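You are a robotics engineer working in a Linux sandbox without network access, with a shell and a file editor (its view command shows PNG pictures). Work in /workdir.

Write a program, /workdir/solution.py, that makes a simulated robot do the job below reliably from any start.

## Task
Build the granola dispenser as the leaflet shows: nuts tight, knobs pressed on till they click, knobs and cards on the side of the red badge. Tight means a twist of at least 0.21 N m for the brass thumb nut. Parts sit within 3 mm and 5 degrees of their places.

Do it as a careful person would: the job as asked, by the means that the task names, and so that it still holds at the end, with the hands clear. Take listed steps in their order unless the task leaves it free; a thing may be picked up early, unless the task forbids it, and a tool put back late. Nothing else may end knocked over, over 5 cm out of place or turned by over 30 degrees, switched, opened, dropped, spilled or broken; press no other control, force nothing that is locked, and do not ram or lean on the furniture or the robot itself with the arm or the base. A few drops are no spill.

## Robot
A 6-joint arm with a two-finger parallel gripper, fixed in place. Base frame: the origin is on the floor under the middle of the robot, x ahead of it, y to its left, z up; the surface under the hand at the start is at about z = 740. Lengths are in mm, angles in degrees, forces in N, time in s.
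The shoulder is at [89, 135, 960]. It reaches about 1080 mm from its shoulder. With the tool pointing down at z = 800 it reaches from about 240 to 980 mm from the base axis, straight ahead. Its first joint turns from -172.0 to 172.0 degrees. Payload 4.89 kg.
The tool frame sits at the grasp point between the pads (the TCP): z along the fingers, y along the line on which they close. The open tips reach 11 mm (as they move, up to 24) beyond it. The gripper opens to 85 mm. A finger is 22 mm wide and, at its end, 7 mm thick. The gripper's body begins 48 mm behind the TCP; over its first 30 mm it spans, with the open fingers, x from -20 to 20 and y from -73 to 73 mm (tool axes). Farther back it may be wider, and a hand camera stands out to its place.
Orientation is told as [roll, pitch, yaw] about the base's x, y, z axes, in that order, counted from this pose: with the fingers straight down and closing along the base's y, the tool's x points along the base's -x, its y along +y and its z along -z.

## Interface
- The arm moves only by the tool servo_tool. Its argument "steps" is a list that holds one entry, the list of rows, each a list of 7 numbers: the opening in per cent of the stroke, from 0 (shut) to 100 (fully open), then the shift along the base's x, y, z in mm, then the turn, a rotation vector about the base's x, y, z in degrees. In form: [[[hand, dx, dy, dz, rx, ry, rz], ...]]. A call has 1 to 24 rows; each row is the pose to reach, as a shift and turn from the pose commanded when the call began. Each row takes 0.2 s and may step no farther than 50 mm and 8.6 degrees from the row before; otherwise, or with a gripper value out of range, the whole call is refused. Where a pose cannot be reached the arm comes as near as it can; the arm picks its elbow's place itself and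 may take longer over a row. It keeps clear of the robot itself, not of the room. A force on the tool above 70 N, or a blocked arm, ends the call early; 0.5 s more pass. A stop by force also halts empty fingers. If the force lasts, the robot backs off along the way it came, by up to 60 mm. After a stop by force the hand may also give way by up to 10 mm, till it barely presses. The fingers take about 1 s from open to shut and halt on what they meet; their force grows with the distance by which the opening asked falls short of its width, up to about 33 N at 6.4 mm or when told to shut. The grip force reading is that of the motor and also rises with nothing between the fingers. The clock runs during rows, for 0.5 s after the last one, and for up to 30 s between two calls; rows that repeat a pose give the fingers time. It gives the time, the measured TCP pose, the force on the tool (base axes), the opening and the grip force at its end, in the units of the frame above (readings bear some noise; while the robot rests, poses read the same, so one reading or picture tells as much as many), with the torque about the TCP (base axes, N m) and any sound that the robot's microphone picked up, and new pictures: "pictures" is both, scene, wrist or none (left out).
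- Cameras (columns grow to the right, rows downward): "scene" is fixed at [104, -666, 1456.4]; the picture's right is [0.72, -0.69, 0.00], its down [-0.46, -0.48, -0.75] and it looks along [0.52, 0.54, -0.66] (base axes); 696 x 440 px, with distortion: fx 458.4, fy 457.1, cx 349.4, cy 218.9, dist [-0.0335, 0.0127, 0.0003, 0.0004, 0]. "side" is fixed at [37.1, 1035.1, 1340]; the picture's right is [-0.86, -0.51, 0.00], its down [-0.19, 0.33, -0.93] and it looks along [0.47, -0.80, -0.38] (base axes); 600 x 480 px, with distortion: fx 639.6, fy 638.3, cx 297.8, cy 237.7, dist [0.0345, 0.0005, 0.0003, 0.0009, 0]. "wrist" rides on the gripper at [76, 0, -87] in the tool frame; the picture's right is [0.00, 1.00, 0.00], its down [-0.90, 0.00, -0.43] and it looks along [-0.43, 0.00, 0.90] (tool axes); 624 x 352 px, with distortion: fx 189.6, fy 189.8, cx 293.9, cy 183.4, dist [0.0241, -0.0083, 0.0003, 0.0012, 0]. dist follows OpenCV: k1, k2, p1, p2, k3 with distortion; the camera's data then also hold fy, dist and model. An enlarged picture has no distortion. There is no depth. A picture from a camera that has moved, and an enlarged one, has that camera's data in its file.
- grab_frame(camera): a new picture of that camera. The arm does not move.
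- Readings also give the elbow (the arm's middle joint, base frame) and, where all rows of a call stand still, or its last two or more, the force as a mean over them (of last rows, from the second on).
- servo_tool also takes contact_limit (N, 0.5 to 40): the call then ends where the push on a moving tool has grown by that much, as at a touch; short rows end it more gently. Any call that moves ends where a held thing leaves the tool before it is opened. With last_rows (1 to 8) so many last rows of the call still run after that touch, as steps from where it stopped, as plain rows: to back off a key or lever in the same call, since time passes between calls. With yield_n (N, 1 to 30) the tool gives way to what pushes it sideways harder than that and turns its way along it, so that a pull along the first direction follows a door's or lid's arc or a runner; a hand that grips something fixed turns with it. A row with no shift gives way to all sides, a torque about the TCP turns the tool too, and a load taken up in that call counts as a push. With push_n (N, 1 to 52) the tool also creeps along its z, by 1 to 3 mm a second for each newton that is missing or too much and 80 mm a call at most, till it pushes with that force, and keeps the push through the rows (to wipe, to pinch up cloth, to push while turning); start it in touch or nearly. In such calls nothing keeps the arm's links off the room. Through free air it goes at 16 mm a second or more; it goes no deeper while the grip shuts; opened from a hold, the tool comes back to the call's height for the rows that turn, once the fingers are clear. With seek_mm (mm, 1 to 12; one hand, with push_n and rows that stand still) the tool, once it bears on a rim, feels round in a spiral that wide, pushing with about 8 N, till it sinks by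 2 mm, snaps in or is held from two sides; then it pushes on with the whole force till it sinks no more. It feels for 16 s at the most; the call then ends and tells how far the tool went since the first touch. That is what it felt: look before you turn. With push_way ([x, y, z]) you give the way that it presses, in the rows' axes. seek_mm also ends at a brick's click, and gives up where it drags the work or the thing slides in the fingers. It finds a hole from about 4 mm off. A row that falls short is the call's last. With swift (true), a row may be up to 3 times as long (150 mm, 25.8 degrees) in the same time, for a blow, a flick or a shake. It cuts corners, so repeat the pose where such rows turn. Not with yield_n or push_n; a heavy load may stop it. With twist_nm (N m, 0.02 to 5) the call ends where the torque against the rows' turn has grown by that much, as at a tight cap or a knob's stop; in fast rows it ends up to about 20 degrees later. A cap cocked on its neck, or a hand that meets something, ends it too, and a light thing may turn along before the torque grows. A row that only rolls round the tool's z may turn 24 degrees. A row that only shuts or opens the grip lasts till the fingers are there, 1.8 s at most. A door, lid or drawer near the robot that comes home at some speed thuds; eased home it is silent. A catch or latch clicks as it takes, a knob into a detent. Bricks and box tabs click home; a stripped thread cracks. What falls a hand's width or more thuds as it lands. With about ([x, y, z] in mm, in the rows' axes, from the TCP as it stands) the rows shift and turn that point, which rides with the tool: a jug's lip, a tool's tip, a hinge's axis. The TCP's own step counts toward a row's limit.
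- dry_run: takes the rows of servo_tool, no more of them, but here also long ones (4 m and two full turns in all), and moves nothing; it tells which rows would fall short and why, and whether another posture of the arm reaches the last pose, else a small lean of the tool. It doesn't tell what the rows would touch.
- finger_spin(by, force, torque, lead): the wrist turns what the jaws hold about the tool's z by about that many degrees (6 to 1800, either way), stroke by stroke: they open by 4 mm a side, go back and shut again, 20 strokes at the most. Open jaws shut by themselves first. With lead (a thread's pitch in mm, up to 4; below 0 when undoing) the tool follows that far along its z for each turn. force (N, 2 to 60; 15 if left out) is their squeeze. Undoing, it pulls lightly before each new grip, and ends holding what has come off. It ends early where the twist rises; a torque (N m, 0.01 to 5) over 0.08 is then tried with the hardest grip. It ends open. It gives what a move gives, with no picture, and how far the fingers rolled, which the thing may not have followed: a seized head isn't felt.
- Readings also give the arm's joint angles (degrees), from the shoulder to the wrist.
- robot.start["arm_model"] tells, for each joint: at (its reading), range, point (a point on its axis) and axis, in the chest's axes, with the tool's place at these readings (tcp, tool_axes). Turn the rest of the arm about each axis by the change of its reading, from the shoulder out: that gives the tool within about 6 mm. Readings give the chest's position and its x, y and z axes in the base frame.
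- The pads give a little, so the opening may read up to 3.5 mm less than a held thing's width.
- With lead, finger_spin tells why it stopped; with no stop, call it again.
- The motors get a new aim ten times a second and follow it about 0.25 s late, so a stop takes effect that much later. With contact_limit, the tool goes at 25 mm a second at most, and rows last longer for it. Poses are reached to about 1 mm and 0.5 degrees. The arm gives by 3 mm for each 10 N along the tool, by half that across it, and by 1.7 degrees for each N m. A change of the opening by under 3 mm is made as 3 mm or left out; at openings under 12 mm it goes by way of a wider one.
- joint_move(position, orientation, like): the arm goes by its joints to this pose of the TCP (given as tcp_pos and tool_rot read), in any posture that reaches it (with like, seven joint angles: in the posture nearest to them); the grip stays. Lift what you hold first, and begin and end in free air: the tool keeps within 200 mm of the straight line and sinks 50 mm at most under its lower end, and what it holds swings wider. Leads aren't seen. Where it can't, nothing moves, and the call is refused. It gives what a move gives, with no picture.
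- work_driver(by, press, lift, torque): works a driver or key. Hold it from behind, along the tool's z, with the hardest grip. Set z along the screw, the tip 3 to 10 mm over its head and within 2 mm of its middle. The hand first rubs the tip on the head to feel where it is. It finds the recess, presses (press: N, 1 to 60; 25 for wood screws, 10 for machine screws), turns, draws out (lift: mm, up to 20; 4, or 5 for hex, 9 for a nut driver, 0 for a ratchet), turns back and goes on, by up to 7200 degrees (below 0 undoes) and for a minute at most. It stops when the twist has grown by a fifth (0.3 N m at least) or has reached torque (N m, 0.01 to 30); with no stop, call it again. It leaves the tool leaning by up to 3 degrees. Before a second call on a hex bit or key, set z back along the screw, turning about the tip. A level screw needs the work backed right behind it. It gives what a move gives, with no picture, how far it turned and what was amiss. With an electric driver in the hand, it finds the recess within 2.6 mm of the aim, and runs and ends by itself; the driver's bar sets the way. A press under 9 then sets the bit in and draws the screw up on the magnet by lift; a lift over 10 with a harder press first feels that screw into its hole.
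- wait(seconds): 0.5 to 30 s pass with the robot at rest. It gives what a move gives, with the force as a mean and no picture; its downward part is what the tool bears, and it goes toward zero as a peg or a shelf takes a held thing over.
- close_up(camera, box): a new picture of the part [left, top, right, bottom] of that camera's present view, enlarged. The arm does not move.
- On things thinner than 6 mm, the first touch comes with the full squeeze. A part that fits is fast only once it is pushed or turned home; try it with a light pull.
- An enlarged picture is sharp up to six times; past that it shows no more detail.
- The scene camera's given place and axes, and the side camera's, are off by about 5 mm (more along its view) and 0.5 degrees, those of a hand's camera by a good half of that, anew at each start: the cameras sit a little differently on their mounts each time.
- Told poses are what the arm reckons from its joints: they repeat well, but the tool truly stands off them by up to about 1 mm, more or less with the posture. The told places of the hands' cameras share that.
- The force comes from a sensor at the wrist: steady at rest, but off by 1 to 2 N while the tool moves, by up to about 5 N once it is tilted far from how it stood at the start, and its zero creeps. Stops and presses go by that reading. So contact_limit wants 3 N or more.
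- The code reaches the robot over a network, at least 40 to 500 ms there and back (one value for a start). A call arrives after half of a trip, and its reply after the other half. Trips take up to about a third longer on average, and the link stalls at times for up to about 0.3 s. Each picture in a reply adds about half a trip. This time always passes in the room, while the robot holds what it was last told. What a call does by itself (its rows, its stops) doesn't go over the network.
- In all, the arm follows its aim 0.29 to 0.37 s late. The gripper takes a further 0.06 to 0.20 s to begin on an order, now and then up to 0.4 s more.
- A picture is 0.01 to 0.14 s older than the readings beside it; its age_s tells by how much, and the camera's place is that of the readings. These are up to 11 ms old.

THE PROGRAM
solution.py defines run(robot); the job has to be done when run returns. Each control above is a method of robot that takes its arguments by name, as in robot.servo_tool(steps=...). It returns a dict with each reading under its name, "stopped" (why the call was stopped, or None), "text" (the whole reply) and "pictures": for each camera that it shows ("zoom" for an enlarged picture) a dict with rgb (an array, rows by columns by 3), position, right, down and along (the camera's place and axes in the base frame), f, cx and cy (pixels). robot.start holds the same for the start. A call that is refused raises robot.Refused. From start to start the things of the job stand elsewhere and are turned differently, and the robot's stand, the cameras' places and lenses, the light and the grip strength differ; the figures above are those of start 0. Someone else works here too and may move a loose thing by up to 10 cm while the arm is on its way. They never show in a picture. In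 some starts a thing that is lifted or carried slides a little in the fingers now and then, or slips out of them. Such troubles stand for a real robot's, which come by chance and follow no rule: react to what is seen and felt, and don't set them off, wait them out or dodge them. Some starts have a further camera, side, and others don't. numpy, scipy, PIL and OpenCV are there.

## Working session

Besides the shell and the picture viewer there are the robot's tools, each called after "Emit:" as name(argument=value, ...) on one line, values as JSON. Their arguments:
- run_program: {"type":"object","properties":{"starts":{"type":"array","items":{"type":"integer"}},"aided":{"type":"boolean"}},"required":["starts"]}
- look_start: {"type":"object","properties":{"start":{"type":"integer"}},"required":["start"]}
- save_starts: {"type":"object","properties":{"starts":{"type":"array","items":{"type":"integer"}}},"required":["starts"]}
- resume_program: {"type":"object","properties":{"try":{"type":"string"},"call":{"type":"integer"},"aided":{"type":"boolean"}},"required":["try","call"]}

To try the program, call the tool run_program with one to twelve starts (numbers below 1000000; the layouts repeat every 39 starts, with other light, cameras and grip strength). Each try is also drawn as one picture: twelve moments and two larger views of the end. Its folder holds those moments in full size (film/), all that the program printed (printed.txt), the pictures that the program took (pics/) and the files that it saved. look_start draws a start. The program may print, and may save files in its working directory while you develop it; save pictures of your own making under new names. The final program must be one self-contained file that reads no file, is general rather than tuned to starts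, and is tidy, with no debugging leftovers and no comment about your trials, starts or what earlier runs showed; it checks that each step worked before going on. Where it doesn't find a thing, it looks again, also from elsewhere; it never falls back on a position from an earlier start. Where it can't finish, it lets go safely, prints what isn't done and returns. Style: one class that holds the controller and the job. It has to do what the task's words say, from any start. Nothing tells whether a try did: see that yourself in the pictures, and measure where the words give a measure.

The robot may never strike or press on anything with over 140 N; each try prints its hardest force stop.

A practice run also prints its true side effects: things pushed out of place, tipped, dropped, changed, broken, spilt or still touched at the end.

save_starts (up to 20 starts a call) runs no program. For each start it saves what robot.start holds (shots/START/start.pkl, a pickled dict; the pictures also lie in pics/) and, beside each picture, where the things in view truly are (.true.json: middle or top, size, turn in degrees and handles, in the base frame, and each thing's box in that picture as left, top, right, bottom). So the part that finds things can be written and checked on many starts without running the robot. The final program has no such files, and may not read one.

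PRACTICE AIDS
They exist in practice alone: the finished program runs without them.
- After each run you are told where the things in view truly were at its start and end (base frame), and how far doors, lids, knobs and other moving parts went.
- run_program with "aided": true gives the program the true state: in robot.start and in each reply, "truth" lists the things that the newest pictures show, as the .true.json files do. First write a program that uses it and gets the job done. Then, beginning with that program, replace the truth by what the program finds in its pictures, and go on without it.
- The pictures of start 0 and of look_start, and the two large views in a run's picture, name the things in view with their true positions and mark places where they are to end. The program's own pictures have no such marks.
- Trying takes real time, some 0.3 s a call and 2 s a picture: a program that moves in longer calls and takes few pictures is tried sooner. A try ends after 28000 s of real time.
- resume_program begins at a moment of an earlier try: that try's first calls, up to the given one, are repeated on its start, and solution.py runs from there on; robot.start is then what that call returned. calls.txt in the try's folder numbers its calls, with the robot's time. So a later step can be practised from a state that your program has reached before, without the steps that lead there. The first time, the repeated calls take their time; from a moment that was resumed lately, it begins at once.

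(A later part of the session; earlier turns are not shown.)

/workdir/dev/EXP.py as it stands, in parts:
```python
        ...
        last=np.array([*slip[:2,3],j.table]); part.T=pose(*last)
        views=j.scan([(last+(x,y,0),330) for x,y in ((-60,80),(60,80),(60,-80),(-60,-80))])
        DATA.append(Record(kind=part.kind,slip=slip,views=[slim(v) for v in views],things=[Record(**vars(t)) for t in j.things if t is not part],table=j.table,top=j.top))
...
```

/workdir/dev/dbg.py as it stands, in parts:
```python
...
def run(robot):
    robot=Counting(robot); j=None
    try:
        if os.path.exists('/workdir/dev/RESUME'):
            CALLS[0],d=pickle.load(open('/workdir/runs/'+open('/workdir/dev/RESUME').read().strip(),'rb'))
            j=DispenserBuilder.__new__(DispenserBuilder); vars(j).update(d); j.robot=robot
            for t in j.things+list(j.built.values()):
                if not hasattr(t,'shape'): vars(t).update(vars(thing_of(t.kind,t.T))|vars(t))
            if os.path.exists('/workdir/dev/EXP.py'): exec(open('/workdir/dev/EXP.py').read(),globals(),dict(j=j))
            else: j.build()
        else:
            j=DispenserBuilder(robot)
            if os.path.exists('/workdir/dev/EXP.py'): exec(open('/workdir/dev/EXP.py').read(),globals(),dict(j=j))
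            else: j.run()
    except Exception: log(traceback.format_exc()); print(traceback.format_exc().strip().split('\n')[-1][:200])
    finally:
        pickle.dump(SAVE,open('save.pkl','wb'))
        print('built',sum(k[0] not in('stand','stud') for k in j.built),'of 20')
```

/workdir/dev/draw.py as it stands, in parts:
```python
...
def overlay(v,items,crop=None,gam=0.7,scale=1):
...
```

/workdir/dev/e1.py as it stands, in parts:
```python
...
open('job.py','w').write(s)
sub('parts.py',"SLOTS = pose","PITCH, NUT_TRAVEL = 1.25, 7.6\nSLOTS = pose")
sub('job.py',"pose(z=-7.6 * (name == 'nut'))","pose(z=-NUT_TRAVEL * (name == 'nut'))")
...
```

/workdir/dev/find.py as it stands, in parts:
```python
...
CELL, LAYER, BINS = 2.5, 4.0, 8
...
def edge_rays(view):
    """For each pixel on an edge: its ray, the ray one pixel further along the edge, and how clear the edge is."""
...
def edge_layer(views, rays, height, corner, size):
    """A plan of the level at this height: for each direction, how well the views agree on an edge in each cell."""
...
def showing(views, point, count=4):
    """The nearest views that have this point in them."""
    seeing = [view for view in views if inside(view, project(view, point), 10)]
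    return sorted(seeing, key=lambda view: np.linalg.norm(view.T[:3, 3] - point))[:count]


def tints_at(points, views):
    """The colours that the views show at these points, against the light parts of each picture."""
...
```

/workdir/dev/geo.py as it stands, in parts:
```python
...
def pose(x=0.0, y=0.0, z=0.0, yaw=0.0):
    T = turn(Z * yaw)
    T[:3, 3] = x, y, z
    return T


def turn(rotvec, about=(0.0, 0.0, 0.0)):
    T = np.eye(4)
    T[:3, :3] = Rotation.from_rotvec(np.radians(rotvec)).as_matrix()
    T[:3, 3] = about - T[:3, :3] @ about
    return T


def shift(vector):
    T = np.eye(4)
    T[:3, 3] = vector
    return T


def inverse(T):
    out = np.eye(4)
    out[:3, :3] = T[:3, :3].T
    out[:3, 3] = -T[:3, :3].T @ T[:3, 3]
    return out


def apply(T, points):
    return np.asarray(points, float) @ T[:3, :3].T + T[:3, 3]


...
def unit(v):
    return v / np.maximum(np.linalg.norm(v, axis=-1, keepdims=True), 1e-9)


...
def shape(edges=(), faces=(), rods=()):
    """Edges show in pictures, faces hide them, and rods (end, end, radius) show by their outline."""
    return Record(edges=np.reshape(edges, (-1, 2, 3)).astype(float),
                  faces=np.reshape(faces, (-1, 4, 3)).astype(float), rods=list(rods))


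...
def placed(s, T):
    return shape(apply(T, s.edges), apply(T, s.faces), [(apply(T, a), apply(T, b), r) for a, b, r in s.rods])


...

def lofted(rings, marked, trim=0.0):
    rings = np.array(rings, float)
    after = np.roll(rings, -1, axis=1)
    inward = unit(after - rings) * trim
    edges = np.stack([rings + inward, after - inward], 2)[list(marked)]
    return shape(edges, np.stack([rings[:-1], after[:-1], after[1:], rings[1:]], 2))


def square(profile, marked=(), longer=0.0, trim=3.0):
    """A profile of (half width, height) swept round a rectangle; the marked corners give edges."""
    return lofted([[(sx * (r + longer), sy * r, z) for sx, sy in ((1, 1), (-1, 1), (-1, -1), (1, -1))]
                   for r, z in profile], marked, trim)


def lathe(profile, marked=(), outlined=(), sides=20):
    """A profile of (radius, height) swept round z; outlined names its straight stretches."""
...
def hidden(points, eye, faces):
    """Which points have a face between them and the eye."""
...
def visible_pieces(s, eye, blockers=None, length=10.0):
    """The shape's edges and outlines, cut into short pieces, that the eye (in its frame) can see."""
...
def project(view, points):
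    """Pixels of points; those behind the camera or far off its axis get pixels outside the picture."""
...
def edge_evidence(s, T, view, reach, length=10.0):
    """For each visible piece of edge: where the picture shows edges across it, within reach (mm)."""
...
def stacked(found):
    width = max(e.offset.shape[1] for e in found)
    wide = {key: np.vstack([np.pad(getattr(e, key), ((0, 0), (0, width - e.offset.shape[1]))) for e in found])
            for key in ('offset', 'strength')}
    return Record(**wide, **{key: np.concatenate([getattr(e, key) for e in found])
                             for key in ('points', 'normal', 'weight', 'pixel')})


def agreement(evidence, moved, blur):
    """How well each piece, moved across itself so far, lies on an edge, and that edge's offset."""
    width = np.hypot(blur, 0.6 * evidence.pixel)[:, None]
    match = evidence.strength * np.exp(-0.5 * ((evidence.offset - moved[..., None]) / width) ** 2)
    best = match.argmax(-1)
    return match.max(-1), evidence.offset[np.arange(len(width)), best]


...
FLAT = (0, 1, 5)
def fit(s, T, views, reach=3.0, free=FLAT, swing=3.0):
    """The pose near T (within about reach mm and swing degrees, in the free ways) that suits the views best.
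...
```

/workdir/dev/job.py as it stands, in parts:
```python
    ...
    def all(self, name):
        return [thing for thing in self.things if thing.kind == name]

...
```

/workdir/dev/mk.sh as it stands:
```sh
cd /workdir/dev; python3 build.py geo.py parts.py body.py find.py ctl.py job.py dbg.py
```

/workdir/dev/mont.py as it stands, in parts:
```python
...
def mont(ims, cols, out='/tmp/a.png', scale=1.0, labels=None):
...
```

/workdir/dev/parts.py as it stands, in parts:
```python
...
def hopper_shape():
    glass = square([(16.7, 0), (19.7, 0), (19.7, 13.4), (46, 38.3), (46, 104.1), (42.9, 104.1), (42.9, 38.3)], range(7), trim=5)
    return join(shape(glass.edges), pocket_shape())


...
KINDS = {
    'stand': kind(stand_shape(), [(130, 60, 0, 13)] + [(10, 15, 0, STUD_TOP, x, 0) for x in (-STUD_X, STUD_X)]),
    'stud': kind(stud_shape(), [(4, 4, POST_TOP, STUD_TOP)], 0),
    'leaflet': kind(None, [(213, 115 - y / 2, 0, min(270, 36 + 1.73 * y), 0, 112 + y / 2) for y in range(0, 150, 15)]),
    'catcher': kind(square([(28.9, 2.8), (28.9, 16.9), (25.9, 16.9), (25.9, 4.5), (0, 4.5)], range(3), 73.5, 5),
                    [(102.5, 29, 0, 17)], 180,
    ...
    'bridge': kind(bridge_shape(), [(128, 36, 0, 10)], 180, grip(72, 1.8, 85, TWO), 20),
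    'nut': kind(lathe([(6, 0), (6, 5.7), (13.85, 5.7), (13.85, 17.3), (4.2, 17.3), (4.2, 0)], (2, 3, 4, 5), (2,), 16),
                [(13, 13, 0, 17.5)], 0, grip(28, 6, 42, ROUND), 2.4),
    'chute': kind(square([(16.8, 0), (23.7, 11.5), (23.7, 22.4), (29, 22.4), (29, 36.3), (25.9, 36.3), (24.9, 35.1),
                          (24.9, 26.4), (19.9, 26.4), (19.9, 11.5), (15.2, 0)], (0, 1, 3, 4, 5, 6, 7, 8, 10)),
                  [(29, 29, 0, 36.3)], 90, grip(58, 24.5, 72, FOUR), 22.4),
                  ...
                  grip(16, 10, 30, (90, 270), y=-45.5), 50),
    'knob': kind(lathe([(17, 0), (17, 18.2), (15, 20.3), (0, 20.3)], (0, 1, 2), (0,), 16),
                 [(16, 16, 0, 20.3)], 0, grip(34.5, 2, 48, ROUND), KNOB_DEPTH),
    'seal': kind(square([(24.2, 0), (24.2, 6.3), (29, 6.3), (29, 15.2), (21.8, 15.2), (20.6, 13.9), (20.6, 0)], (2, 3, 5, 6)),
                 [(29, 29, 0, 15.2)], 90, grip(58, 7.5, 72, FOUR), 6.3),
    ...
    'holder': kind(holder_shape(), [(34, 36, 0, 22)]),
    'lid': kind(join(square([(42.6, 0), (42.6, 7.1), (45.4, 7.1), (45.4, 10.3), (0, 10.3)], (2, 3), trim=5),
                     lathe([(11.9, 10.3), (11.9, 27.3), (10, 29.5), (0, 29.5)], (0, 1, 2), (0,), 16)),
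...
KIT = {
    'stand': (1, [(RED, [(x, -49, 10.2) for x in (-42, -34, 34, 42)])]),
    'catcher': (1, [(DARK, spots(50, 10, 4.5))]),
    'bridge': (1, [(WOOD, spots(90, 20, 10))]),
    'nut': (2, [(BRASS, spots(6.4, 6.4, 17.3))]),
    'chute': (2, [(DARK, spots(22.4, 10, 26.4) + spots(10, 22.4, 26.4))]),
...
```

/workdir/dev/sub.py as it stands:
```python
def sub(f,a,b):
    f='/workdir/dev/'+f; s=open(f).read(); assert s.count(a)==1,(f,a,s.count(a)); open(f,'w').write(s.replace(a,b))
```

Emit:
resume_program(try="024_start10", call=115)

```text
start 10: the program ran to its end; ended at 200 s after 0 calls; force stops 0; side effects: none; picture: runs/025_start10/film.png
truly, at the start (base frame, mm): crumb catcher middle [557.0, -86.0, 748.0], turned -89.0 degrees; wooden bridge middle [666.0, -112.0, 745.0], turned -84.0 degrees; dispenser chute middle [647.0, 234.0, 758.0], turned -25.0 degrees; wheel housing middle [754.0, 221.0, 770.0], turned 87.0 degrees; hopper seal middle [681.0, 346.0, 747.0], turned -167.0 degrees; clear hopper middle [842.0, 107.0, 792.0], turned -19.0 degrees; hopper lid middle [862.0, 313.0, 754.0], turned -180.0 degrees; paddle wheel middle [608.0, 69.0, 759.0], turned -104.0 degrees; orange granola card middle [548.0, -454.0, 771.0], turned -75.0 degrees; dispenser chute middle [566.0, -356.0, 758.0], turned 11.0 degrees; wheel housing middle [713.0, -369.0, 770.0], turned -111.0 degrees; hopper seal middle [787.0, -477.0, 747.0], turned 81.0 degrees; clear hopper middle [828.0, -356.0, 792.0], turned -82.0 degrees; hopper lid middle [942.0, -514.0, 754.0], turned 83.0 degrees; paddle wheel middle [600.0, -284.0, 759.0], turned -90.0 degrees; teal muesli card middle [590.0, -442.0, 771.0], turned -75.0 degrees
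truly, at the end (base frame, mm): crumb catcher middle [795.0, -100.0, 759.0], turned -90.0 degrees; wooden bridge middle [795.0, -100.0, 843.0], turned -90.0 degrees; dispenser chute middle [647.0, 234.0, 758.0], turned -25.0 degrees; wheel housing middle [754.0, 221.0, 770.0], turned 87.0 degrees; hopper seal middle [681.0, 346.0, 747.0], turned -167.0 degrees; clear hopper middle [842.0, 107.0, 792.0], turned -19.0 degrees; hopper lid middle [862.0, 313.0, 754.0], turned -180.0 degrees; paddle wheel middle [608.0, 69.0, 759.0], turned -104.0 degrees; orange granola card middle [548.0, -454.0, 771.0], turned -75.0 degrees; dispenser chute middle [566.0, -356.0, 758.0], turned 11.0 degrees; wheel housing middle [713.0, -369.0, 770.0], turned -111.0 degrees; hopper seal middle [787.0, -477.0, 747.0], turned 81.0 degrees; clear hopper middle [828.0, -356.0, 792.0], turned -82.0 degrees; hopper lid middle [942.0, -514.0, 754.0], turned 83.0 degrees; paddle wheel middle [600.0, -284.0, 759.0], turned -90.0 degrees; teal muesli card middle [590.0, -442.0, 771.0], turned -75.0 degrees
NameError: name 'part' is not defined
built 2 of 20
```

```bash
cd /workdir/dev; sed -i "s/read(),globals(),dict(j=j))/read(),globals()|dict(j=j))/" dbg.py; sh mk.sh
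```

```text
(no output)
```

Emit:
resume_program(try="024_start10", call=115)

```text
start 10: the program ran to its end; ended at 793 s after 375 calls; force stops 0; side effects: none; picture: runs/026_start10/film.png
truly, at the start (base frame, mm): crumb catcher middle [557.0, -86.0, 748.0], turned -89.0 degrees; wooden bridge middle [666.0, -112.0, 745.0], turned -84.0 degrees; dispenser chute middle [647.0, 234.0, 758.0], turned -25.0 degrees; wheel housing middle [754.0, 221.0, 770.0], turned 87.0 degrees; hopper seal middle [681.0, 346.0, 747.0], turned -167.0 degrees; clear hopper middle [842.0, 107.0, 792.0], turned -19.0 degrees; hopper lid middle [862.0, 313.0, 754.0], turned -180.0 degrees; paddle wheel middle [608.0, 69.0, 759.0], turned -104.0 degrees; orange granola card middle [548.0, -454.0, 771.0], turned -75.0 degrees; dispenser chute middle [566.0, -356.0, 758.0], turned 11.0 degrees; wheel housing middle [713.0, -369.0, 770.0], turned -111.0 degrees; hopper seal middle [787.0, -477.0, 747.0], turned 81.0 degrees; clear hopper middle [828.0, -356.0, 792.0], turned -82.0 degrees; hopper lid middle [942.0, -514.0, 754.0], turned 83.0 degrees; paddle wheel middle [600.0, -284.0, 759.0], turned -90.0 degrees; teal muesli card middle [590.0, -442.0, 771.0], turned -75.0 degrees
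truly, at the end (base frame, mm): 
built 2 of 20
```

```bash
cd /workdir/dev; grep -h 'dropped\|trouble\|no plan\|not taken\|left the' ../runs/026*/log.txt | cut -c1-110; cat > sd.py <<'E'
import sys,pickle,glob
from find import *; from draw import *; from mont import mont
D=pickle.load(open(glob.glob('/workdir/runs/%s*/drops.pkl'%sys.argv[1])[0],'rb'))
ims=[]
for d in D:
    v=d.views[0]; c=project(v,np.array([*d.slip[:2,3],d.table+10])); im=(255*(v.rgb/255.)**.7).astype(np.uint8)
    im=cv2.getRectSubPix(im,(220,220),tuple(float(x) for x in c)); ims.append(im)
mont(ims,6,labels=[str(i)+d.kind for i,d in enumerate(D)])
E
python3 sd.py 026
```

```text
 137 dropped nut [695.02 146.49 781.84] r[-0.01  0.05 -0.02] 4
 159 dropped nut [714.52  69.52 861.55] r[ 0.56 -0.17  0.  ] 4
 181 dropped knob [640.21 155.88 781.34] r[-0.05 -0.02  0.01] 4
 203 dropped knob [ 687.63 -416.17  861.84] r[-0.09  0.03 -0.  ] 4
 225 dropped chute [647.76 235.03 782.04] r[ 0.05  0.01 65.38] 4
 247 dropped chute [ 588.13 -278.7   861.74] r[-0.04  0.08 10.99] 4
 269 dropped seal [680.41 346.59 781.44] r[ 0.03  0.13 13.52] 4
 291 dropped seal [ 756.7  -401.92  862.24] r[ 0.55 -0.13 81.02] 4
 314 dropped lid [861.41 313.59 782.04] r[-0.01 -0.02  0.23] 4
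 336 dropped lid [ 895.13 -448.25  860.92] r[ 0.26  0.31 83.35] 4
 336 no plan wheel
 358 dropped wheel [630.46 -12.22 861.8 ] r[   0.04   -0.45 -103.82] 4
 380 dropped housing [754.47 221.58 781.74] r[ 0.02  0.11 87.57] 4
 402 dropped housing [ 691.85 -290.71  861.84] r[-0.21  0.04 69.06] 4
 424 dropped card [ 547.87 -453.17  816.34] r[ -0.08   0.07 -74.48] 4
 446 dropped card [ 601.97 -362.38  896.45] r[ -0.17  -0.14 -74.43] 4
 468 dropped hopper [843.71 110.35 781.78] r[ -0.17   0.08 -18.65] 4
 490 dropped hopper [ 784.58 -290.91  862.04] r[ -0.04   0.03 -78.75] 4
```

View /tmp/a.png

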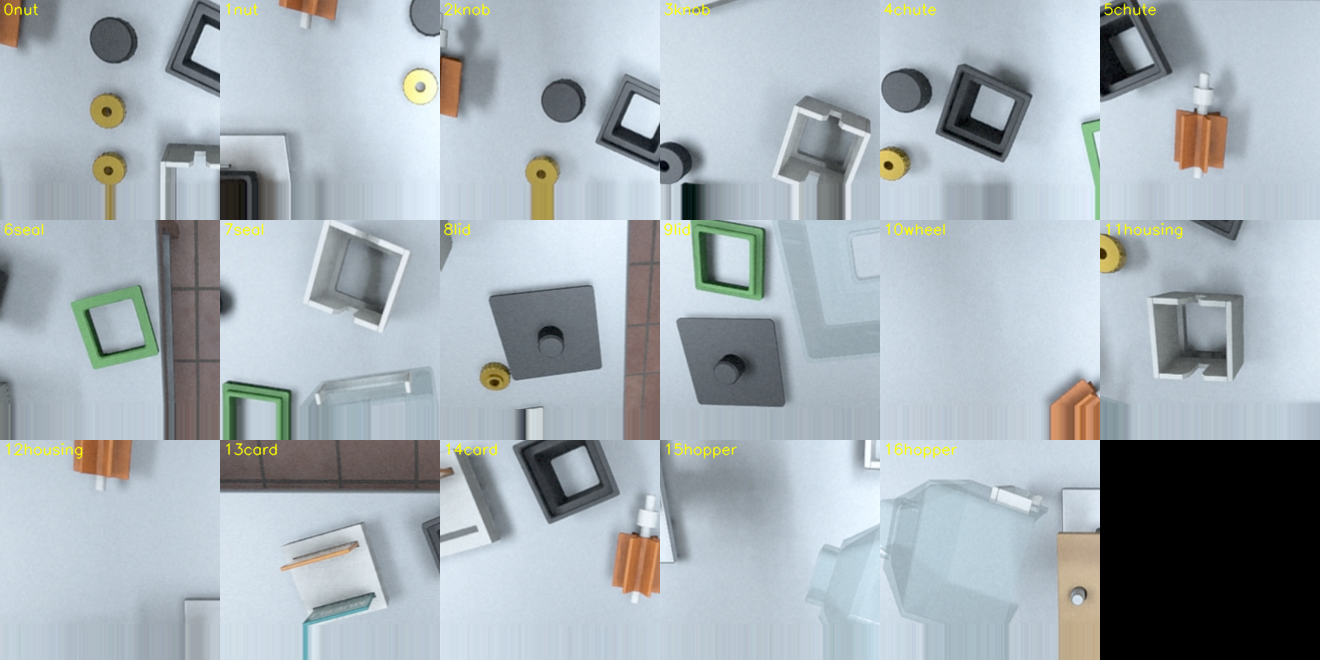

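```bash
cd /workdir/dev; python3 - <<'E'
import sys,pickle,glob
from find import *; from draw import *; from mont import mont
D=pickle.load(open(glob.glob('/workdir/runs/026*/drops.pkl')[0],'rb'))
ims=[(255*(v.rgb/255.)**.7).astype(np.uint8) for v in (D[14].views[2],D[14].views[3],D[15].views[1],D[16].views[2])]
print(ims[0].shape)
mont(ims,2)
E
```

```text
(350, 624, 3)
```

View /tmp/a.png

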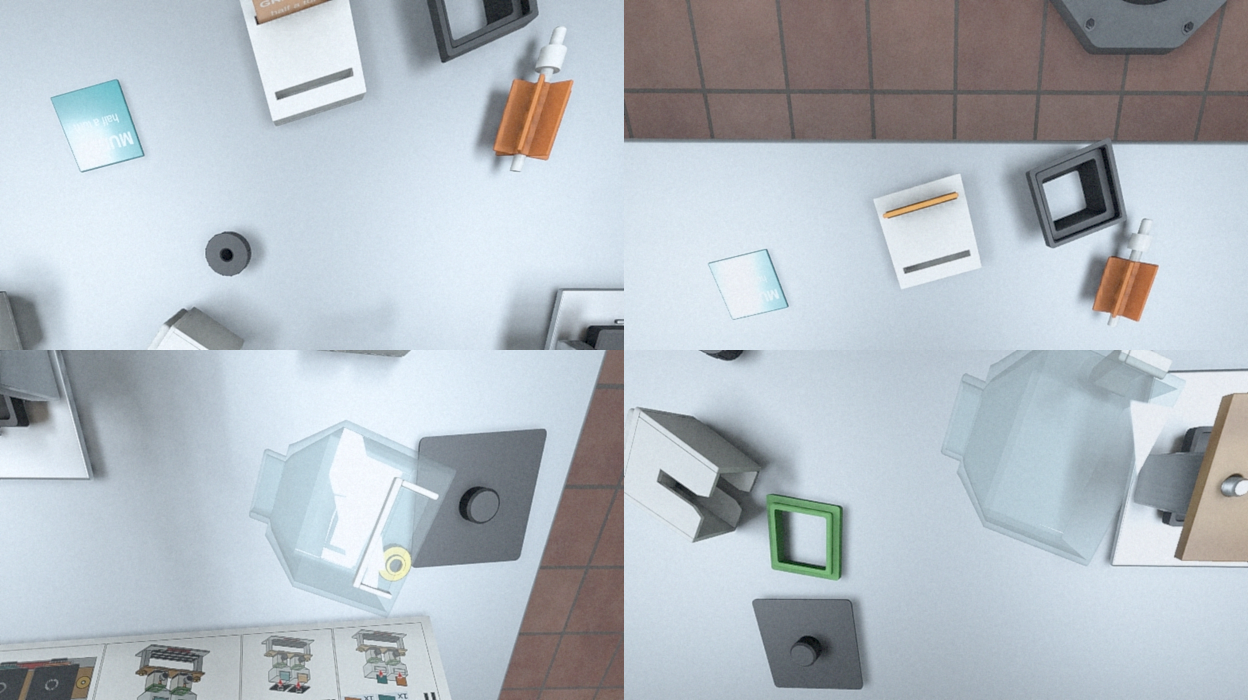

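```bash
cd /workdir/dev; echo forced > MODE; echo 024_start5/ck_nut-1.pkl > RESUME; sed -i "s/((-60,80),(60,80),(60,-80),(-60,-80))/((-50,70),(50,70),(50,-70),(-50,-70))/" EXP.py
```

```text
(no output)
```

Emit:
resume_program(try="024_start5", call=115)

```text
start 5: the program ran to its end; ended at 639 s after 188 calls; force stops 0; side effects: none; picture: runs/027_start5/film.png
truly, at the start (base frame, mm): crumb catcher middle [561.0, 45.0, 748.0], turned -79.0 degrees; wooden bridge middle [668.0, -17.0, 745.0], turned -92.0 degrees; dispenser chute middle [655.0, 271.0, 758.0], turned -172.0 degrees; wheel housing middle [747.0, 255.0, 770.0], turned 19.0 degrees; hopper seal middle [547.0, 286.0, 747.0], turned -87.0 degrees; clear hopper middle [861.0, 243.0, 792.0], turned 83.0 degrees; hopper lid middle [846.0, 369.0, 754.0], turned 80.0 degrees; paddle wheel middle [599.0, 190.0, 759.0], turned -90.0 degrees; orange granola card middle [582.0, -332.0, 771.0], turned -57.0 degrees; dispenser chute middle [798.0, -300.0, 758.0], turned -27.0 degrees; wheel housing middle [955.0, -43.0, 770.0], turned 39.0 degrees; hopper seal middle [713.0, -195.0, 747.0], turned 83.0 degrees; clear hopper middle [964.0, -230.0, 792.0], turned 161.0 degrees; hopper lid middle [906.0, -383.0, 754.0], turned -174.0 degrees; paddle wheel middle [567.0, -178.0, 759.0], turned -90.0 degrees; teal muesli card middle [619.0, -308.0, 771.0], turned -57.0 degrees
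truly, at the end (base frame, mm): crumb catcher middle [796.0, 1.0, 759.0], turned -90.0 degrees; wooden bridge middle [796.0, 1.0, 843.0], turned -90.0 degrees; dispenser chute middle [575.0, 235.0, 764.0], turned -161.0 degrees; wheel housing middle [749.0, 256.0, 770.0], turned 18.0 degrees; hopper seal middle [547.0, 286.0, 747.0], turned -87.0 degrees; clear hopper middle [861.0, 243.0, 792.0], turned 83.0 degrees; hopper lid middle [846.0, 369.0, 754.0], turned 80.0 degrees; paddle wheel middle [599.0, 189.0, 759.0], turned -91.0 degrees; orange granola card middle [582.0, -332.0, 771.0], turned -57.0 degrees; dispenser chute middle [776.0, -288.0, 764.0], turned -24.0 degrees; wheel housing middle [955.0, -43.0, 770.0], turned 39.0 degrees; hopper seal middle [716.0, -197.0, 747.0], turned -100.0 degrees; clear hopper middle [964.0, -230.0, 792.0], turned 161.0 degrees; hopper lid middle [906.0, -383.0, 754.0], turned -174.0 degrees; paddle wheel middle [567.0, -178.0, 759.0], turned -90.0 degrees; teal muesli card middle [619.0, -308.0, 771.0], turned -57.0 degrees
built 2 of 20
```

```bash
cd /workdir/dev; grep -h 'dropped\|trouble\|no plan\|not taken\|left the' ../runs/027*/log.txt | cut -c1-130; python3 - <<'E'
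import sys,pickle,glob
from find import *; from draw import *; from mont import mont
D=pickle.load(open(glob.glob('/workdir/runs/027*/drops.pkl')[0],'rb'))
ims=[]
for d in D:
    v=d.views[1]; c=project(v,np.array([*d.slip[:2,3],d.table+10])); im=(255*(v.rgb/255.)**.7).astype(np.uint8)
    im=cv2.getRectSubPix(im,(220,220),tuple(float(x) for x in c)); ims.append(im)
mont(ims,6,labels=[str(i)+d.kind for i,d in enumerate(D)])
E
```

```text
 141 dropped nut [524.71 345.54 774.12] r[-53.95  93.16  -0.05] 4
 166 dropped nut [587.37 438.19 769.89] r[ 43.97 -76.39  -0.46] 4
 191 dropped knob [617.68 395.01 770.44] r[ 0.18 99.25  0.25] 4
 216 dropped knob [ 709.28 -498.43  771.32] r[30.56 52.97  0.24] 4
 240 dropped chute [603.73 264.32 818.87] r[ -6.72 107.96   5.91] 4
 265 dropped chute [ 755.56 -278.9   778.71] r[62.49 38.51 54.79] 4
 281 dropped seal [ 709.26 -232.91  816.27] r[-76.17  85.87  55.78] 0
 281 trouble seal no clear way for the arm
 283 trouble lid no clear way for the arm
 285 trouble lid no clear way for the arm
 287 trouble wheel no clear way for the arm
 289 trouble wheel no clear way for the arm
 291 trouble housing no clear way for the arm
 293 trouble housing no clear way for the arm
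 295 trouble card no clear way for the arm
 297 trouble card no clear way for the arm
 299 trouble hopper no clear way for the arm
 301 trouble hopper no clear way for the armTraceback (most recent call last):
  File "<stdin>", line 6, in <module>
IndexError: list index out of range
```

View /tmp/a.png

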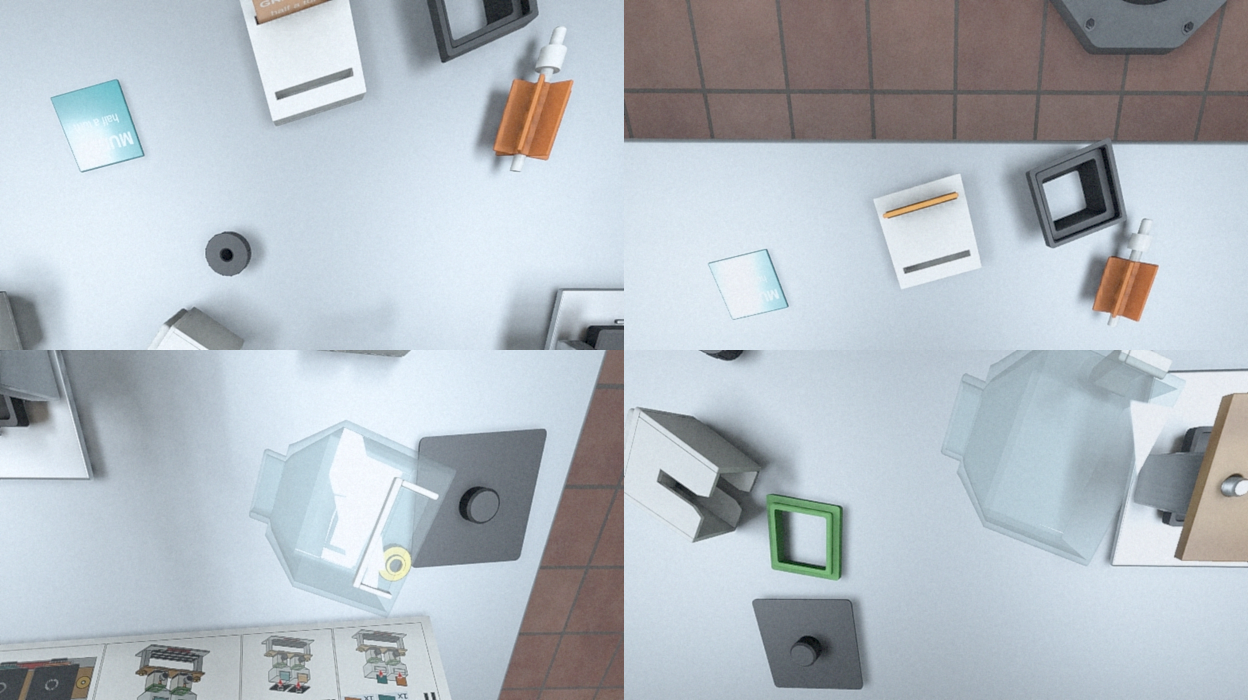

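```bash
cd /workdir/dev; rm -f EXP.py.bak; mv EXP.py EXP_drop.py; rm RESUME; cp -r /workdir/dev /workdir/dev_bak1; cat > e2.py <<'E'
from sub import sub
sub('geo.py','''def lofted(rings, marked, trim=0.0):
    rings = np.array(rings, float)
    after = np.roll(rings, -1, axis=1)
    inward = unit(after - rings) * trim
    edges = np.stack([rings + inward, after - inward], 2)[list(marked)]
    return shape(edges, np.stack([rings[:-1], after[:-1], after[1:], rings[1:]], 2))


def square(profile, marked=(), longer=0.0, trim=3.0):
    """A profile of (half width, height) swept round a rectangle; the marked corners give edges."""
    return lofted([[(sx * (r + longer), sy * r, z) for sx, sy in ((1, 1), (-1, 1), (-1, -1), (1, -1))]
                   for r, z in profile], marked, trim)
''','''def lofted(rings, marked, trim=0.0, ribs=()):
    rings = np.array(rings, float)
    after = np.roll(rings, -1, axis=1)
    inward = unit(after - rings) * trim
    edges = [np.stack([rings + inward, after - inward], 2)[list(marked)], np.stack([rings[:-1], rings[1:]], 2)[list(ribs)]]
    return shape(np.concatenate(edges), np.stack([rings[:-1], after[:-1], after[1:], rings[1:]], 2))


def square(profile, marked=(), longer=0.0, trim=3.0, ribs=()):
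    """A profile of (half width, height) swept round a rectangle; edges run round it at the marked
    corners of the profile, and up it along the stretches named in ribs."""
    return lofted([[(sx * (r + longer), sy * r, z) for sx, sy in ((1, 1), (-1, 1), (-1, -1), (1, -1))]
                   for r, z in profile], marked, trim, ribs)
''')
sub('parts.py',"range(7), trim=5)","range(7), trim=5, ribs=(1, 2, 3))")
sub('parts.py',"lathe([(6, 0), (6, 5.7), (13.85, 5.7), (13.85, 17.3), (4.2, 17.3), (4.2, 0)], (2, 3, 4, 5), (2,), 16)","lathe([(4.2, 0), (6, 0), (6, 5.7), (13.85, 5.7), (13.85, 17.3), (4.2, 17.3), (4.2, 0)], range(6), (1, 3), 16)")
sub('parts.py',"(19.9, 11.5), (15.2, 0)], (0, 1, 3, 4, 5, 6, 7, 8, 10))","(19.9, 11.5), (15.2, 0)], (0, 1, 3, 4, 5, 6, 7, 8, 10), ribs=(0, 1, 3))")
sub('parts.py',"lathe([(17, 0), (17, 18.2), (15, 20.3), (0, 20.3)], (0, 1, 2), (0,), 16)","lathe([(4.2, 12), (4.2, 0), (17, 0), (17, 18.2), (15, 20.3), (0, 20.3)], (1, 2, 3, 4), (2,), 16)")
sub('parts.py',"(20.6, 13.9), (20.6, 0)], (2, 3, 5, 6))","(20.6, 13.9), (20.6, 0), (24.2, 0)], (0, 2, 3, 5, 6))")
sub('parts.py',"square([(42.6, 0), (42.6, 7.1), (45.4, 7.1), (45.4, 10.3), (0, 10.3)], (2, 3), trim=5)","square([(0, 0), (42.6, 0), (42.6, 7.1), (45.4, 7.1), (45.4, 10.3), (0, 10.3)], (1, 3, 4), trim=5)")
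E
python3 e2.py; cat > fall.py <<'E'
from find import *

def corners_of(s):
    return np.vstack([s.edges.reshape(-1, 3), s.faces.reshape(-1, 3)])


def laid(name, tilt, spin=0):
    """The pose of a part that lies tilted so, with its middle over the origin and its lowest point at height 0."""
    T = turn(X * tilt) @ pose(yaw=spin)
    points = apply(T, corners_of(KINDS[name].shape))
    return shift(-np.r_[(points.min(0) + points.max(0))[:2] / 2, points[:, 2].min()]) @ T


def template(s):
    """Points (x, y, z, direction) on the shape's more or less level edges as seen from above."""
    pieces = visible_pieces(s, Z * 3000, length=6)
    pieces = pieces[abs(unit(pieces[:, 1] - pieces[:, 0])[:, 2]) < 0.55]
    pieces = pieces[np.linspace(0, len(pieces) - 1, min(len(pieces), 72)).astype(int)]
    along = pieces[:, 1] - pieces[:, 0]
    return np.c_[pieces.mean(1), np.arctan2(along[:, 1], along[:, 0])]


def candidates(s, period, layer, allowed, count):
    points, size = template(s), allowed.shape
    radius = np.linalg.norm(points[:, :2], axis=1).max()
    yaws = np.arange(0, period or 1, np.degrees(1.3 * CELL / radius))
    best, which = np.zeros(size, np.int16), np.zeros(size, np.int16)
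    for index, yaw in enumerate(yaws):
        total = np.zeros(size, np.int16)
        steps = np.rint(apply(pose(yaw=yaw), points[:, :3])[:, :2] / CELL).astype(int)
        for (i, j), (_, _, z, direction) in zip(steps, points):
            plan = layer(round(z / LAYER) * LAYER)[round((direction + np.radians(yaw)) * BINS / np.pi) % BINS]
            total[max(0, -i):size[0] - max(0, i), max(0, -j):size[1] - max(0, j)] += \
                plan[max(0, i):size[0] + min(0, i), max(0, j):size[1] + min(0, j)]
        which[total > best] = index
        np.maximum(best, total, out=best)
    best = np.float32(allowed * best / 100 / len(points))
    peaks = np.argwhere((best == cv2.dilate(best, np.ones((9, 9)))) & (best > 0.15))
    peaks = peaks[np.argsort(-best[tuple(peaks.T)])[:count]]
    return [(peak, yaws[which[tuple(peak)]], best[tuple(peak)]) for peak in peaks]


def fit_lying(s, T, views, reach=3.0, free=FLAT, swing=3.0):
    """As fit, but in level axes through the shape's middle."""
    points = apply(T, corners_of(s))
    frame = shift((points.min(0) + points.max(0)) / 2)
    moved, score = fit(placed(s, inverse(frame) @ T), frame, views, reach, free, swing)
    return moved @ inverse(frame) @ T, score


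def support_of(s, T, views):
    found = [e for e in (edge_evidence(s, T, v, 1.5) for v in views) if e]
    e = stacked(found)
    return (agreement(e, np.zeros(len(e.points)), 0.35)[0] - 0.3) @ e.weight / len(views)


def colour_on(name, T, views):
    s = KINDS[name].shape
    points = s.faces.mean(1)
    tints = np.vstack([tints_at(apply(T, points[~hidden(points, apply(inverse(T), view.T[:3, 3]), s.faces)]), [view]) for view in views])
    colours = [c for c, _ in KIT['holder' if name == 'card' else name][1]]
    return max(((tints > c[0]) & (tints < c[1])).all(1).sum() / max(len(tints), 1) for c in colours)


def fallen(name, views, corner, allowed):
    rays = [edge_rays(view) for view in views]
    layer = functools.cache(lambda z: edge_layer(views, rays, corner[2] + z, corner[:2], allowed.shape))
    kind, options = KINDS[name], []
    for tilt in range(0, 181, 15):
        flat = tilt in (0, 180)
        for spin in range(0, 1 if flat else kind.period or 1, 90):
            lie = laid(name, tilt, spin)
            for cell, yaw, score in candidates(placed(kind.shape, lie), kind.period if flat else 360, layer, allowed, 3):
                options.append((score, pose(*corner[:2] + CELL * cell, corner[2], yaw) @ lie))
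    out = []
    for score, T in sorted(options, key=lambda o: -o[0])[:24]:
        seeing = showing(views, T[:3, 3])
        if colour_on(name, T, seeing) < 0.15: continue
        T, _ = fit_lying(kind.shape, T, seeing, 4, FLAT, 5)
        T, share = fit_lying(kind.shape, T, seeing, 3, range(6), 5)
        if share: out.append(Record(T=T, score=score, share=share, sup=support_of(kind.shape, T, seeing), col=colour_on(name, T, seeing)))
    return sorted(out, key=lambda o: -o.sup)
E
cat > t9.py <<'E'
import sys,pickle,glob,time
from fall import *; from draw import *; from mont import mont
np.set_printoptions(precision=1,suppress=True)
from multiprocessing import Pool
def one(a):
    run,i=a; d=pickle.load(open(glob.glob('/workdir/runs/%s*/drops.pkl'%run)[0],'rb'))[i]; t0=time.time()
    for v in d.views: v.tone=cv2.GaussianBlur(16*np.sqrt(v.rgb.astype(np.float32)+6),(0,0),0.7)
    corner=np.array([*d.slip[:2,3]-250,d.table]); allowed=np.ones((200,200),bool)
    out=fallen(d.kind,d.views,corner,allowed)
    txt='%s:%d %s %.0fs '%(run,i,d.kind,time.time()-t0)
    seen=[]
    for o in out:
        tilt=np.degrees(np.arccos(o.T[2,2])); c=apply(o.T,Z*KINDS[d.kind].boxes[0][3]/2)
        if any(np.linalg.norm(c-p)<4 and abs(tilt-q)<4 for p,q in seen): continue
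        seen.append((c,tilt))
        if len(seen)<=3: txt+='| %s t%.0f low%.1f sc%.2f sh%.2f sup%.1f c%.2f '%((c-d.slip[:3,3])[:2].round(),tilt,apply(o.T,corners_of(KINDS[d.kind].shape))[:,2].min()-d.table,o.score,o.share,o.sup,o.col)
    im=np.zeros((220,220,3),np.uint8)
    if out:
        v=showing(d.views,out[0].T[:3,3])[0]; im=overlay(v,[(KINDS[d.kind].shape,out[0].T)],220)
    return txt,im
jobs=[(r,i) for a in sys.argv[1:] for r,idx in [a.split(':')] for i in eval('['+idx+']')]
with Pool(4) as p: R=p.map(one,jobs,1)
for t,_ in R: print(t)
mont([im for _,im in R],6,labels=['%s:%d'%j for j in jobs])
E
nproc; OMP_NUM_THREADS=1 python3 t9.py '026:*range(17)' '027:*range(6)'
```

```text
2multiprocessing.pool.RemoteTraceback: 
"""
Traceback (most recent call last):
  File "/workdir/dev/t9.py", line 9, in one
    out=fallen(d.kind,d.views,corner,allowed)
  File "/workdir/dev/fall.py", line 78, in fallen
    if colour_on(name, T, seeing) < 0.15: continue
       ~~~~~~~~~^^^^^^^^^^^^^^^^^
  File "/workdir/dev/fall.py", line 60, in colour_on
    tints = np.vstack([tints_at(apply(T, points[~hidden(points, apply(inverse(T), view.T[:3, 3]), s.faces)]), [view]) for view in views])
ValueError: need at least one array to concatenate
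"""

The above exception was the direct cause of the following exception:

Traceback (most recent call last):
  File "/workdir/dev/t9.py", line 22, in <module>
    with Pool(4) as p: R=p.map(one,jobs,1)
                         ~~~~~^^^^^^^^^^^^
ValueError: need at least one array to concatenate
```

View /tmp/a.png

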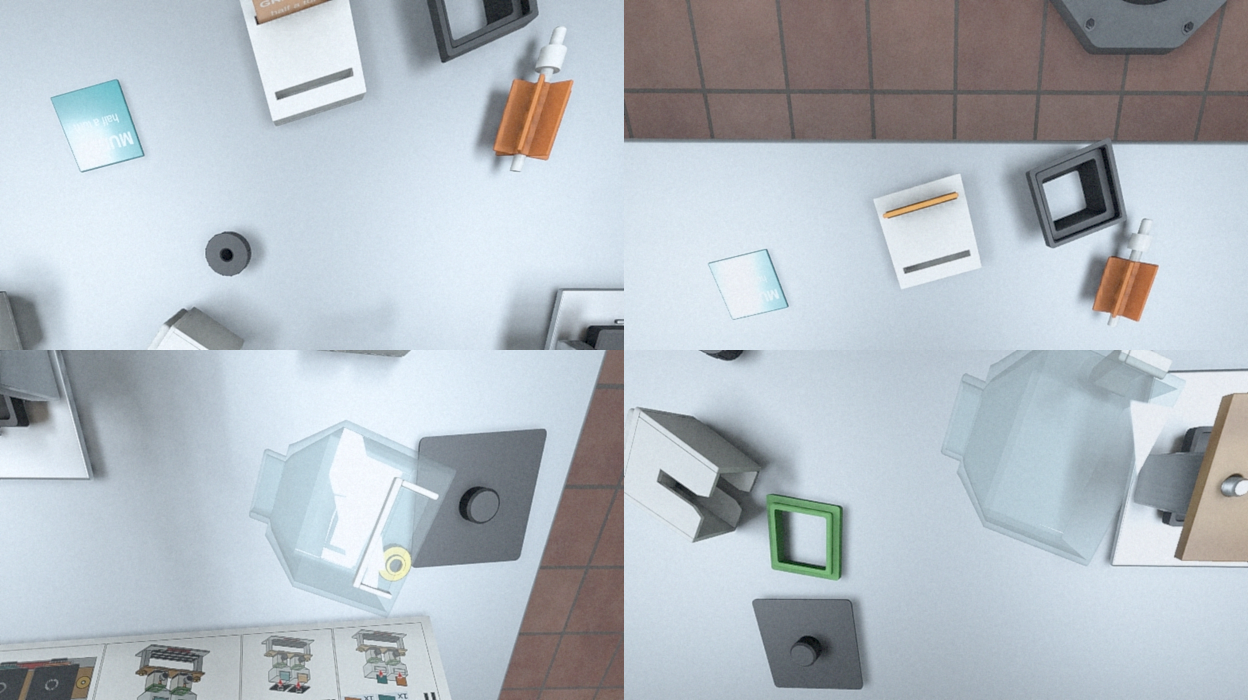

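```bash
cd /workdir/dev; sed -i "s/if colour_on(name, T, seeing) < 0.15: continue/if not seeing or colour_on(name, T, seeing) < 0.15: continue/" fall.py; sed -i 's/Pool(4)/Pool(2)/' t9.py; OMP_NUM_THREADS=1 python3 t9.py '026:*range(17)' '027:*range(6)'
```

```text
026:0 nut 1s | [ 0. -1.] t3 low-0.6 sc0.45 sh0.68 sup8.0 c0.77 | [51. -4.] t2 low-0.9 sc0.50 sh0.67 sup7.9 c0.68 | [51. -4.] t175 low3.2 sc0.41 sh0.43 sup5.5 c0.62 
026:1 nut 1s | [-20.  76.] t1 low0.2 sc0.44 sh0.74 sup9.4 c0.97 | [-20.  76.] t178 low4.8 sc0.38 sh0.46 sup6.2 c0.95 | [-20.  75.] t174 low4.2 sc0.38 sh0.43 sup4.9 c0.96 
026:2 knob 1s | [-8. 12.] t0 low-0.4 sc0.53 sh0.67 sup13.3 c1.00 | [-8. 12.] t14 low-2.6 sc0.51 sh0.45 sup5.2 c0.98 | [ 59. -13.] t25 low-4.1 sc0.50 sh0.33 sup0.6 c0.04 
026:3 knob 1s | [ 47. -93.] t178 low-0.6 sc0.44 sh0.68 sup10.7 c0.93 | [ 46. -93.] t1 low2.4 sc0.43 sh0.56 sup9.1 c0.96 | [ 47. -93.] t10 low-1.6 sc0.48 sh0.48 sup6.6 c0.99 
026:4 chute 2s | [-0. -0.] t0 low-0.2 sc0.62 sh0.67 sup33.3 c0.98 | [2. 4.] t24 low-4.1 sc0.51 sh0.43 sup11.1 c0.90 | [107. -14.] t172 low-13.1 sc0.38 sh0.42 sup10.2 c0.76 
026:5 chute 2s | [-47. -61.] t1 low-0.7 sc0.53 sh0.63 sup23.2 c0.99 | [-46. -64.] t21 low-4.9 sc0.47 sh0.42 sup8.8 c0.91 | [159. 130.] t76 low-0.5 sc0.53 sh0.51 sup7.8 c0.31 
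026:6 seal 2s | [-2.  6.] t0 low-0.2 sc0.65 sh0.82 sup23.9 c0.94 | [-2.  5.] t180 low-1.4 sc0.55 sh0.48 sup12.3 c0.85 | [-2.  5.] t13 low-2.7 sc0.50 sh0.56 sup11.0 c0.83 
026:7 seal 1s | [ 80. -75.] t180 low-1.0 sc0.65 sh0.60 sup17.7 c0.96 | [ 80. -75.] t1 low0.4 sc0.57 sh0.48 sup9.0 c0.96 | [ 78. -74.] t19 low-6.1 sc0.59 sh0.45 sup7.4 c0.83 
026:8 lid 3s | [ 7. -0.] t0 low-0.7 sc0.61 sh0.82 sup38.8 c0.99 | [ 8. -0.] t178 low-13.3 sc0.43 sh0.56 sup18.3 c0.95 | [140. -60.] t173 low-2.9 sc0.36 sh0.44 sup8.9 c0.06 
026:9 lid 2s | [ 37. -41.] t0 low-0.4 sc0.38 sh0.73 sup32.8 c0.99 | [ 37. -41.] t179 low-15.9 sc0.54 sh0.52 sup14.5 c0.97 | [-99. 227.] t89 low-6.7 sc0.31 sh0.39 sup6.3 c0.87 
026:10 wheel 5s | [69. 75.] t1 low-0.3 sc0.50 sh0.58 sup14.2 c0.16 | [69. 75.] t121 low-0.3 sc0.50 sh0.58 sup14.2 c0.16 | [69. 75.] t59 low-0.3 sc0.50 sh0.58 sup14.1 c0.16 
026:11 housing 4s | [-1. -1.] t0 low0.1 sc0.47 sh0.72 sup40.9 c0.27 | [-2. -1.] t6 low-2.7 sc0.37 sh0.45 sup13.7 c0.30 | [-79. 126.] t177 low-0.2 sc0.36 sh0.43 sup8.7 c0.39 
026:12 housing 3s | [108. 153.] t121 low-0.4 sc0.38 sh0.47 sup18.0 c0.30 | [ 86. 154.] t132 low-5.3 sc0.35 sh0.43 sup11.0 c0.14 | [-116. -150.] t109 low-16.8 sc0.34 sh0.55 sup10.2 c0.73 
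026:13 card 2s | [-1. -2.] t86 low1.5 sc0.54 sh0.45 sup3.5 c0.50 | [-11.   5.] t17 low0.2 sc0.55 sh0.39 sup2.2 c0.42 | [-4. -9.] t164 low-3.4 sc0.55 sh0.40 sup2.0 c0.36 
026:14 card 2s 
026:15 hopper 10s | [ -51. -132.] t90 low-8.0 sc0.26 sh0.43 sup28.9 c0.33 | [27. 91.] t90 low-0.5 sc0.36 sh0.46 sup23.0 c0.79 | [ -50. -127.] t76 low-8.2 sc0.30 sh0.40 sup19.0 c1.00 
026:16 hopper 10s | [ -7. -15.] t90 low-0.0 sc0.31 sh0.41 sup21.0 c0.65 | [ 19. 143.] t2 low0.6 sc0.32 sh0.27 sup-4.1 c0.45 | [  7. 155.] t75 low0.2 sc0.29 sh0.27 sup-5.3 c0.22 
027:0 nut 1s | [28. 71.] t2 low-0.2 sc0.52 sh0.75 sup10.2 c0.96 | [-7. -8.] t2 low-0.3 sc0.53 sh0.70 sup8.7 c0.88 | [28. 72.] t174 low3.5 sc0.45 sh0.44 sup5.1 c0.93 
027:1 nut 1s | [ -70. -100.] t1 low0.0 sc0.45 sh0.77 sup9.2 c0.97 | [-31. -18.] t177 low0.7 sc0.45 sh0.53 sup6.3 c0.87 | [-31. -18.] t2 low-4.2 sc0.46 sh0.57 sup4.3 c0.88 
027:2 knob 1s | [-121.    1.] t79 low-2.6 sc0.52 sh0.56 sup10.3 c0.02 | [-120.   -5.] t104 low1.0 sc0.51 sh0.53 sup4.4 c0.39 | [  42. -139.] t58 low1.7 sc0.40 sh0.37 sup2.3 c0.98 
027:3 knob 1s | [14. -4.] t88 low-0.9 sc0.45 sh0.62 sup9.7 c0.98 | [ 80. 159.] t109 low0.5 sc0.41 sh0.62 sup8.5 c0.75 | [ 101. -197.] t39 low2.8 sc0.34 sh0.49 sup5.8 c0.89 
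027:4 chute 1s | [-105.   31.] t77 low3.1 sc0.46 sh0.62 sup19.6 c0.11 | [ 142. -193.] t63 low-13.2 sc0.49 sh0.33 sup2.4 c0.77 | [-99.  31.] t118 low0.5 sc0.38 sh0.32 sup0.5 c0.14 
027:5 chute 2s | [ 20. -10.] t64 low0.2 sc0.48 sh0.54 sup19.9 c1.00 | [  3. 221.] t76 low-0.9 sc0.50 sh0.37 sup5.3 c0.18 | [  3. 195.] t75 low-1.9 sc0.47 sh0.33 sup3.1 c0.17 
```

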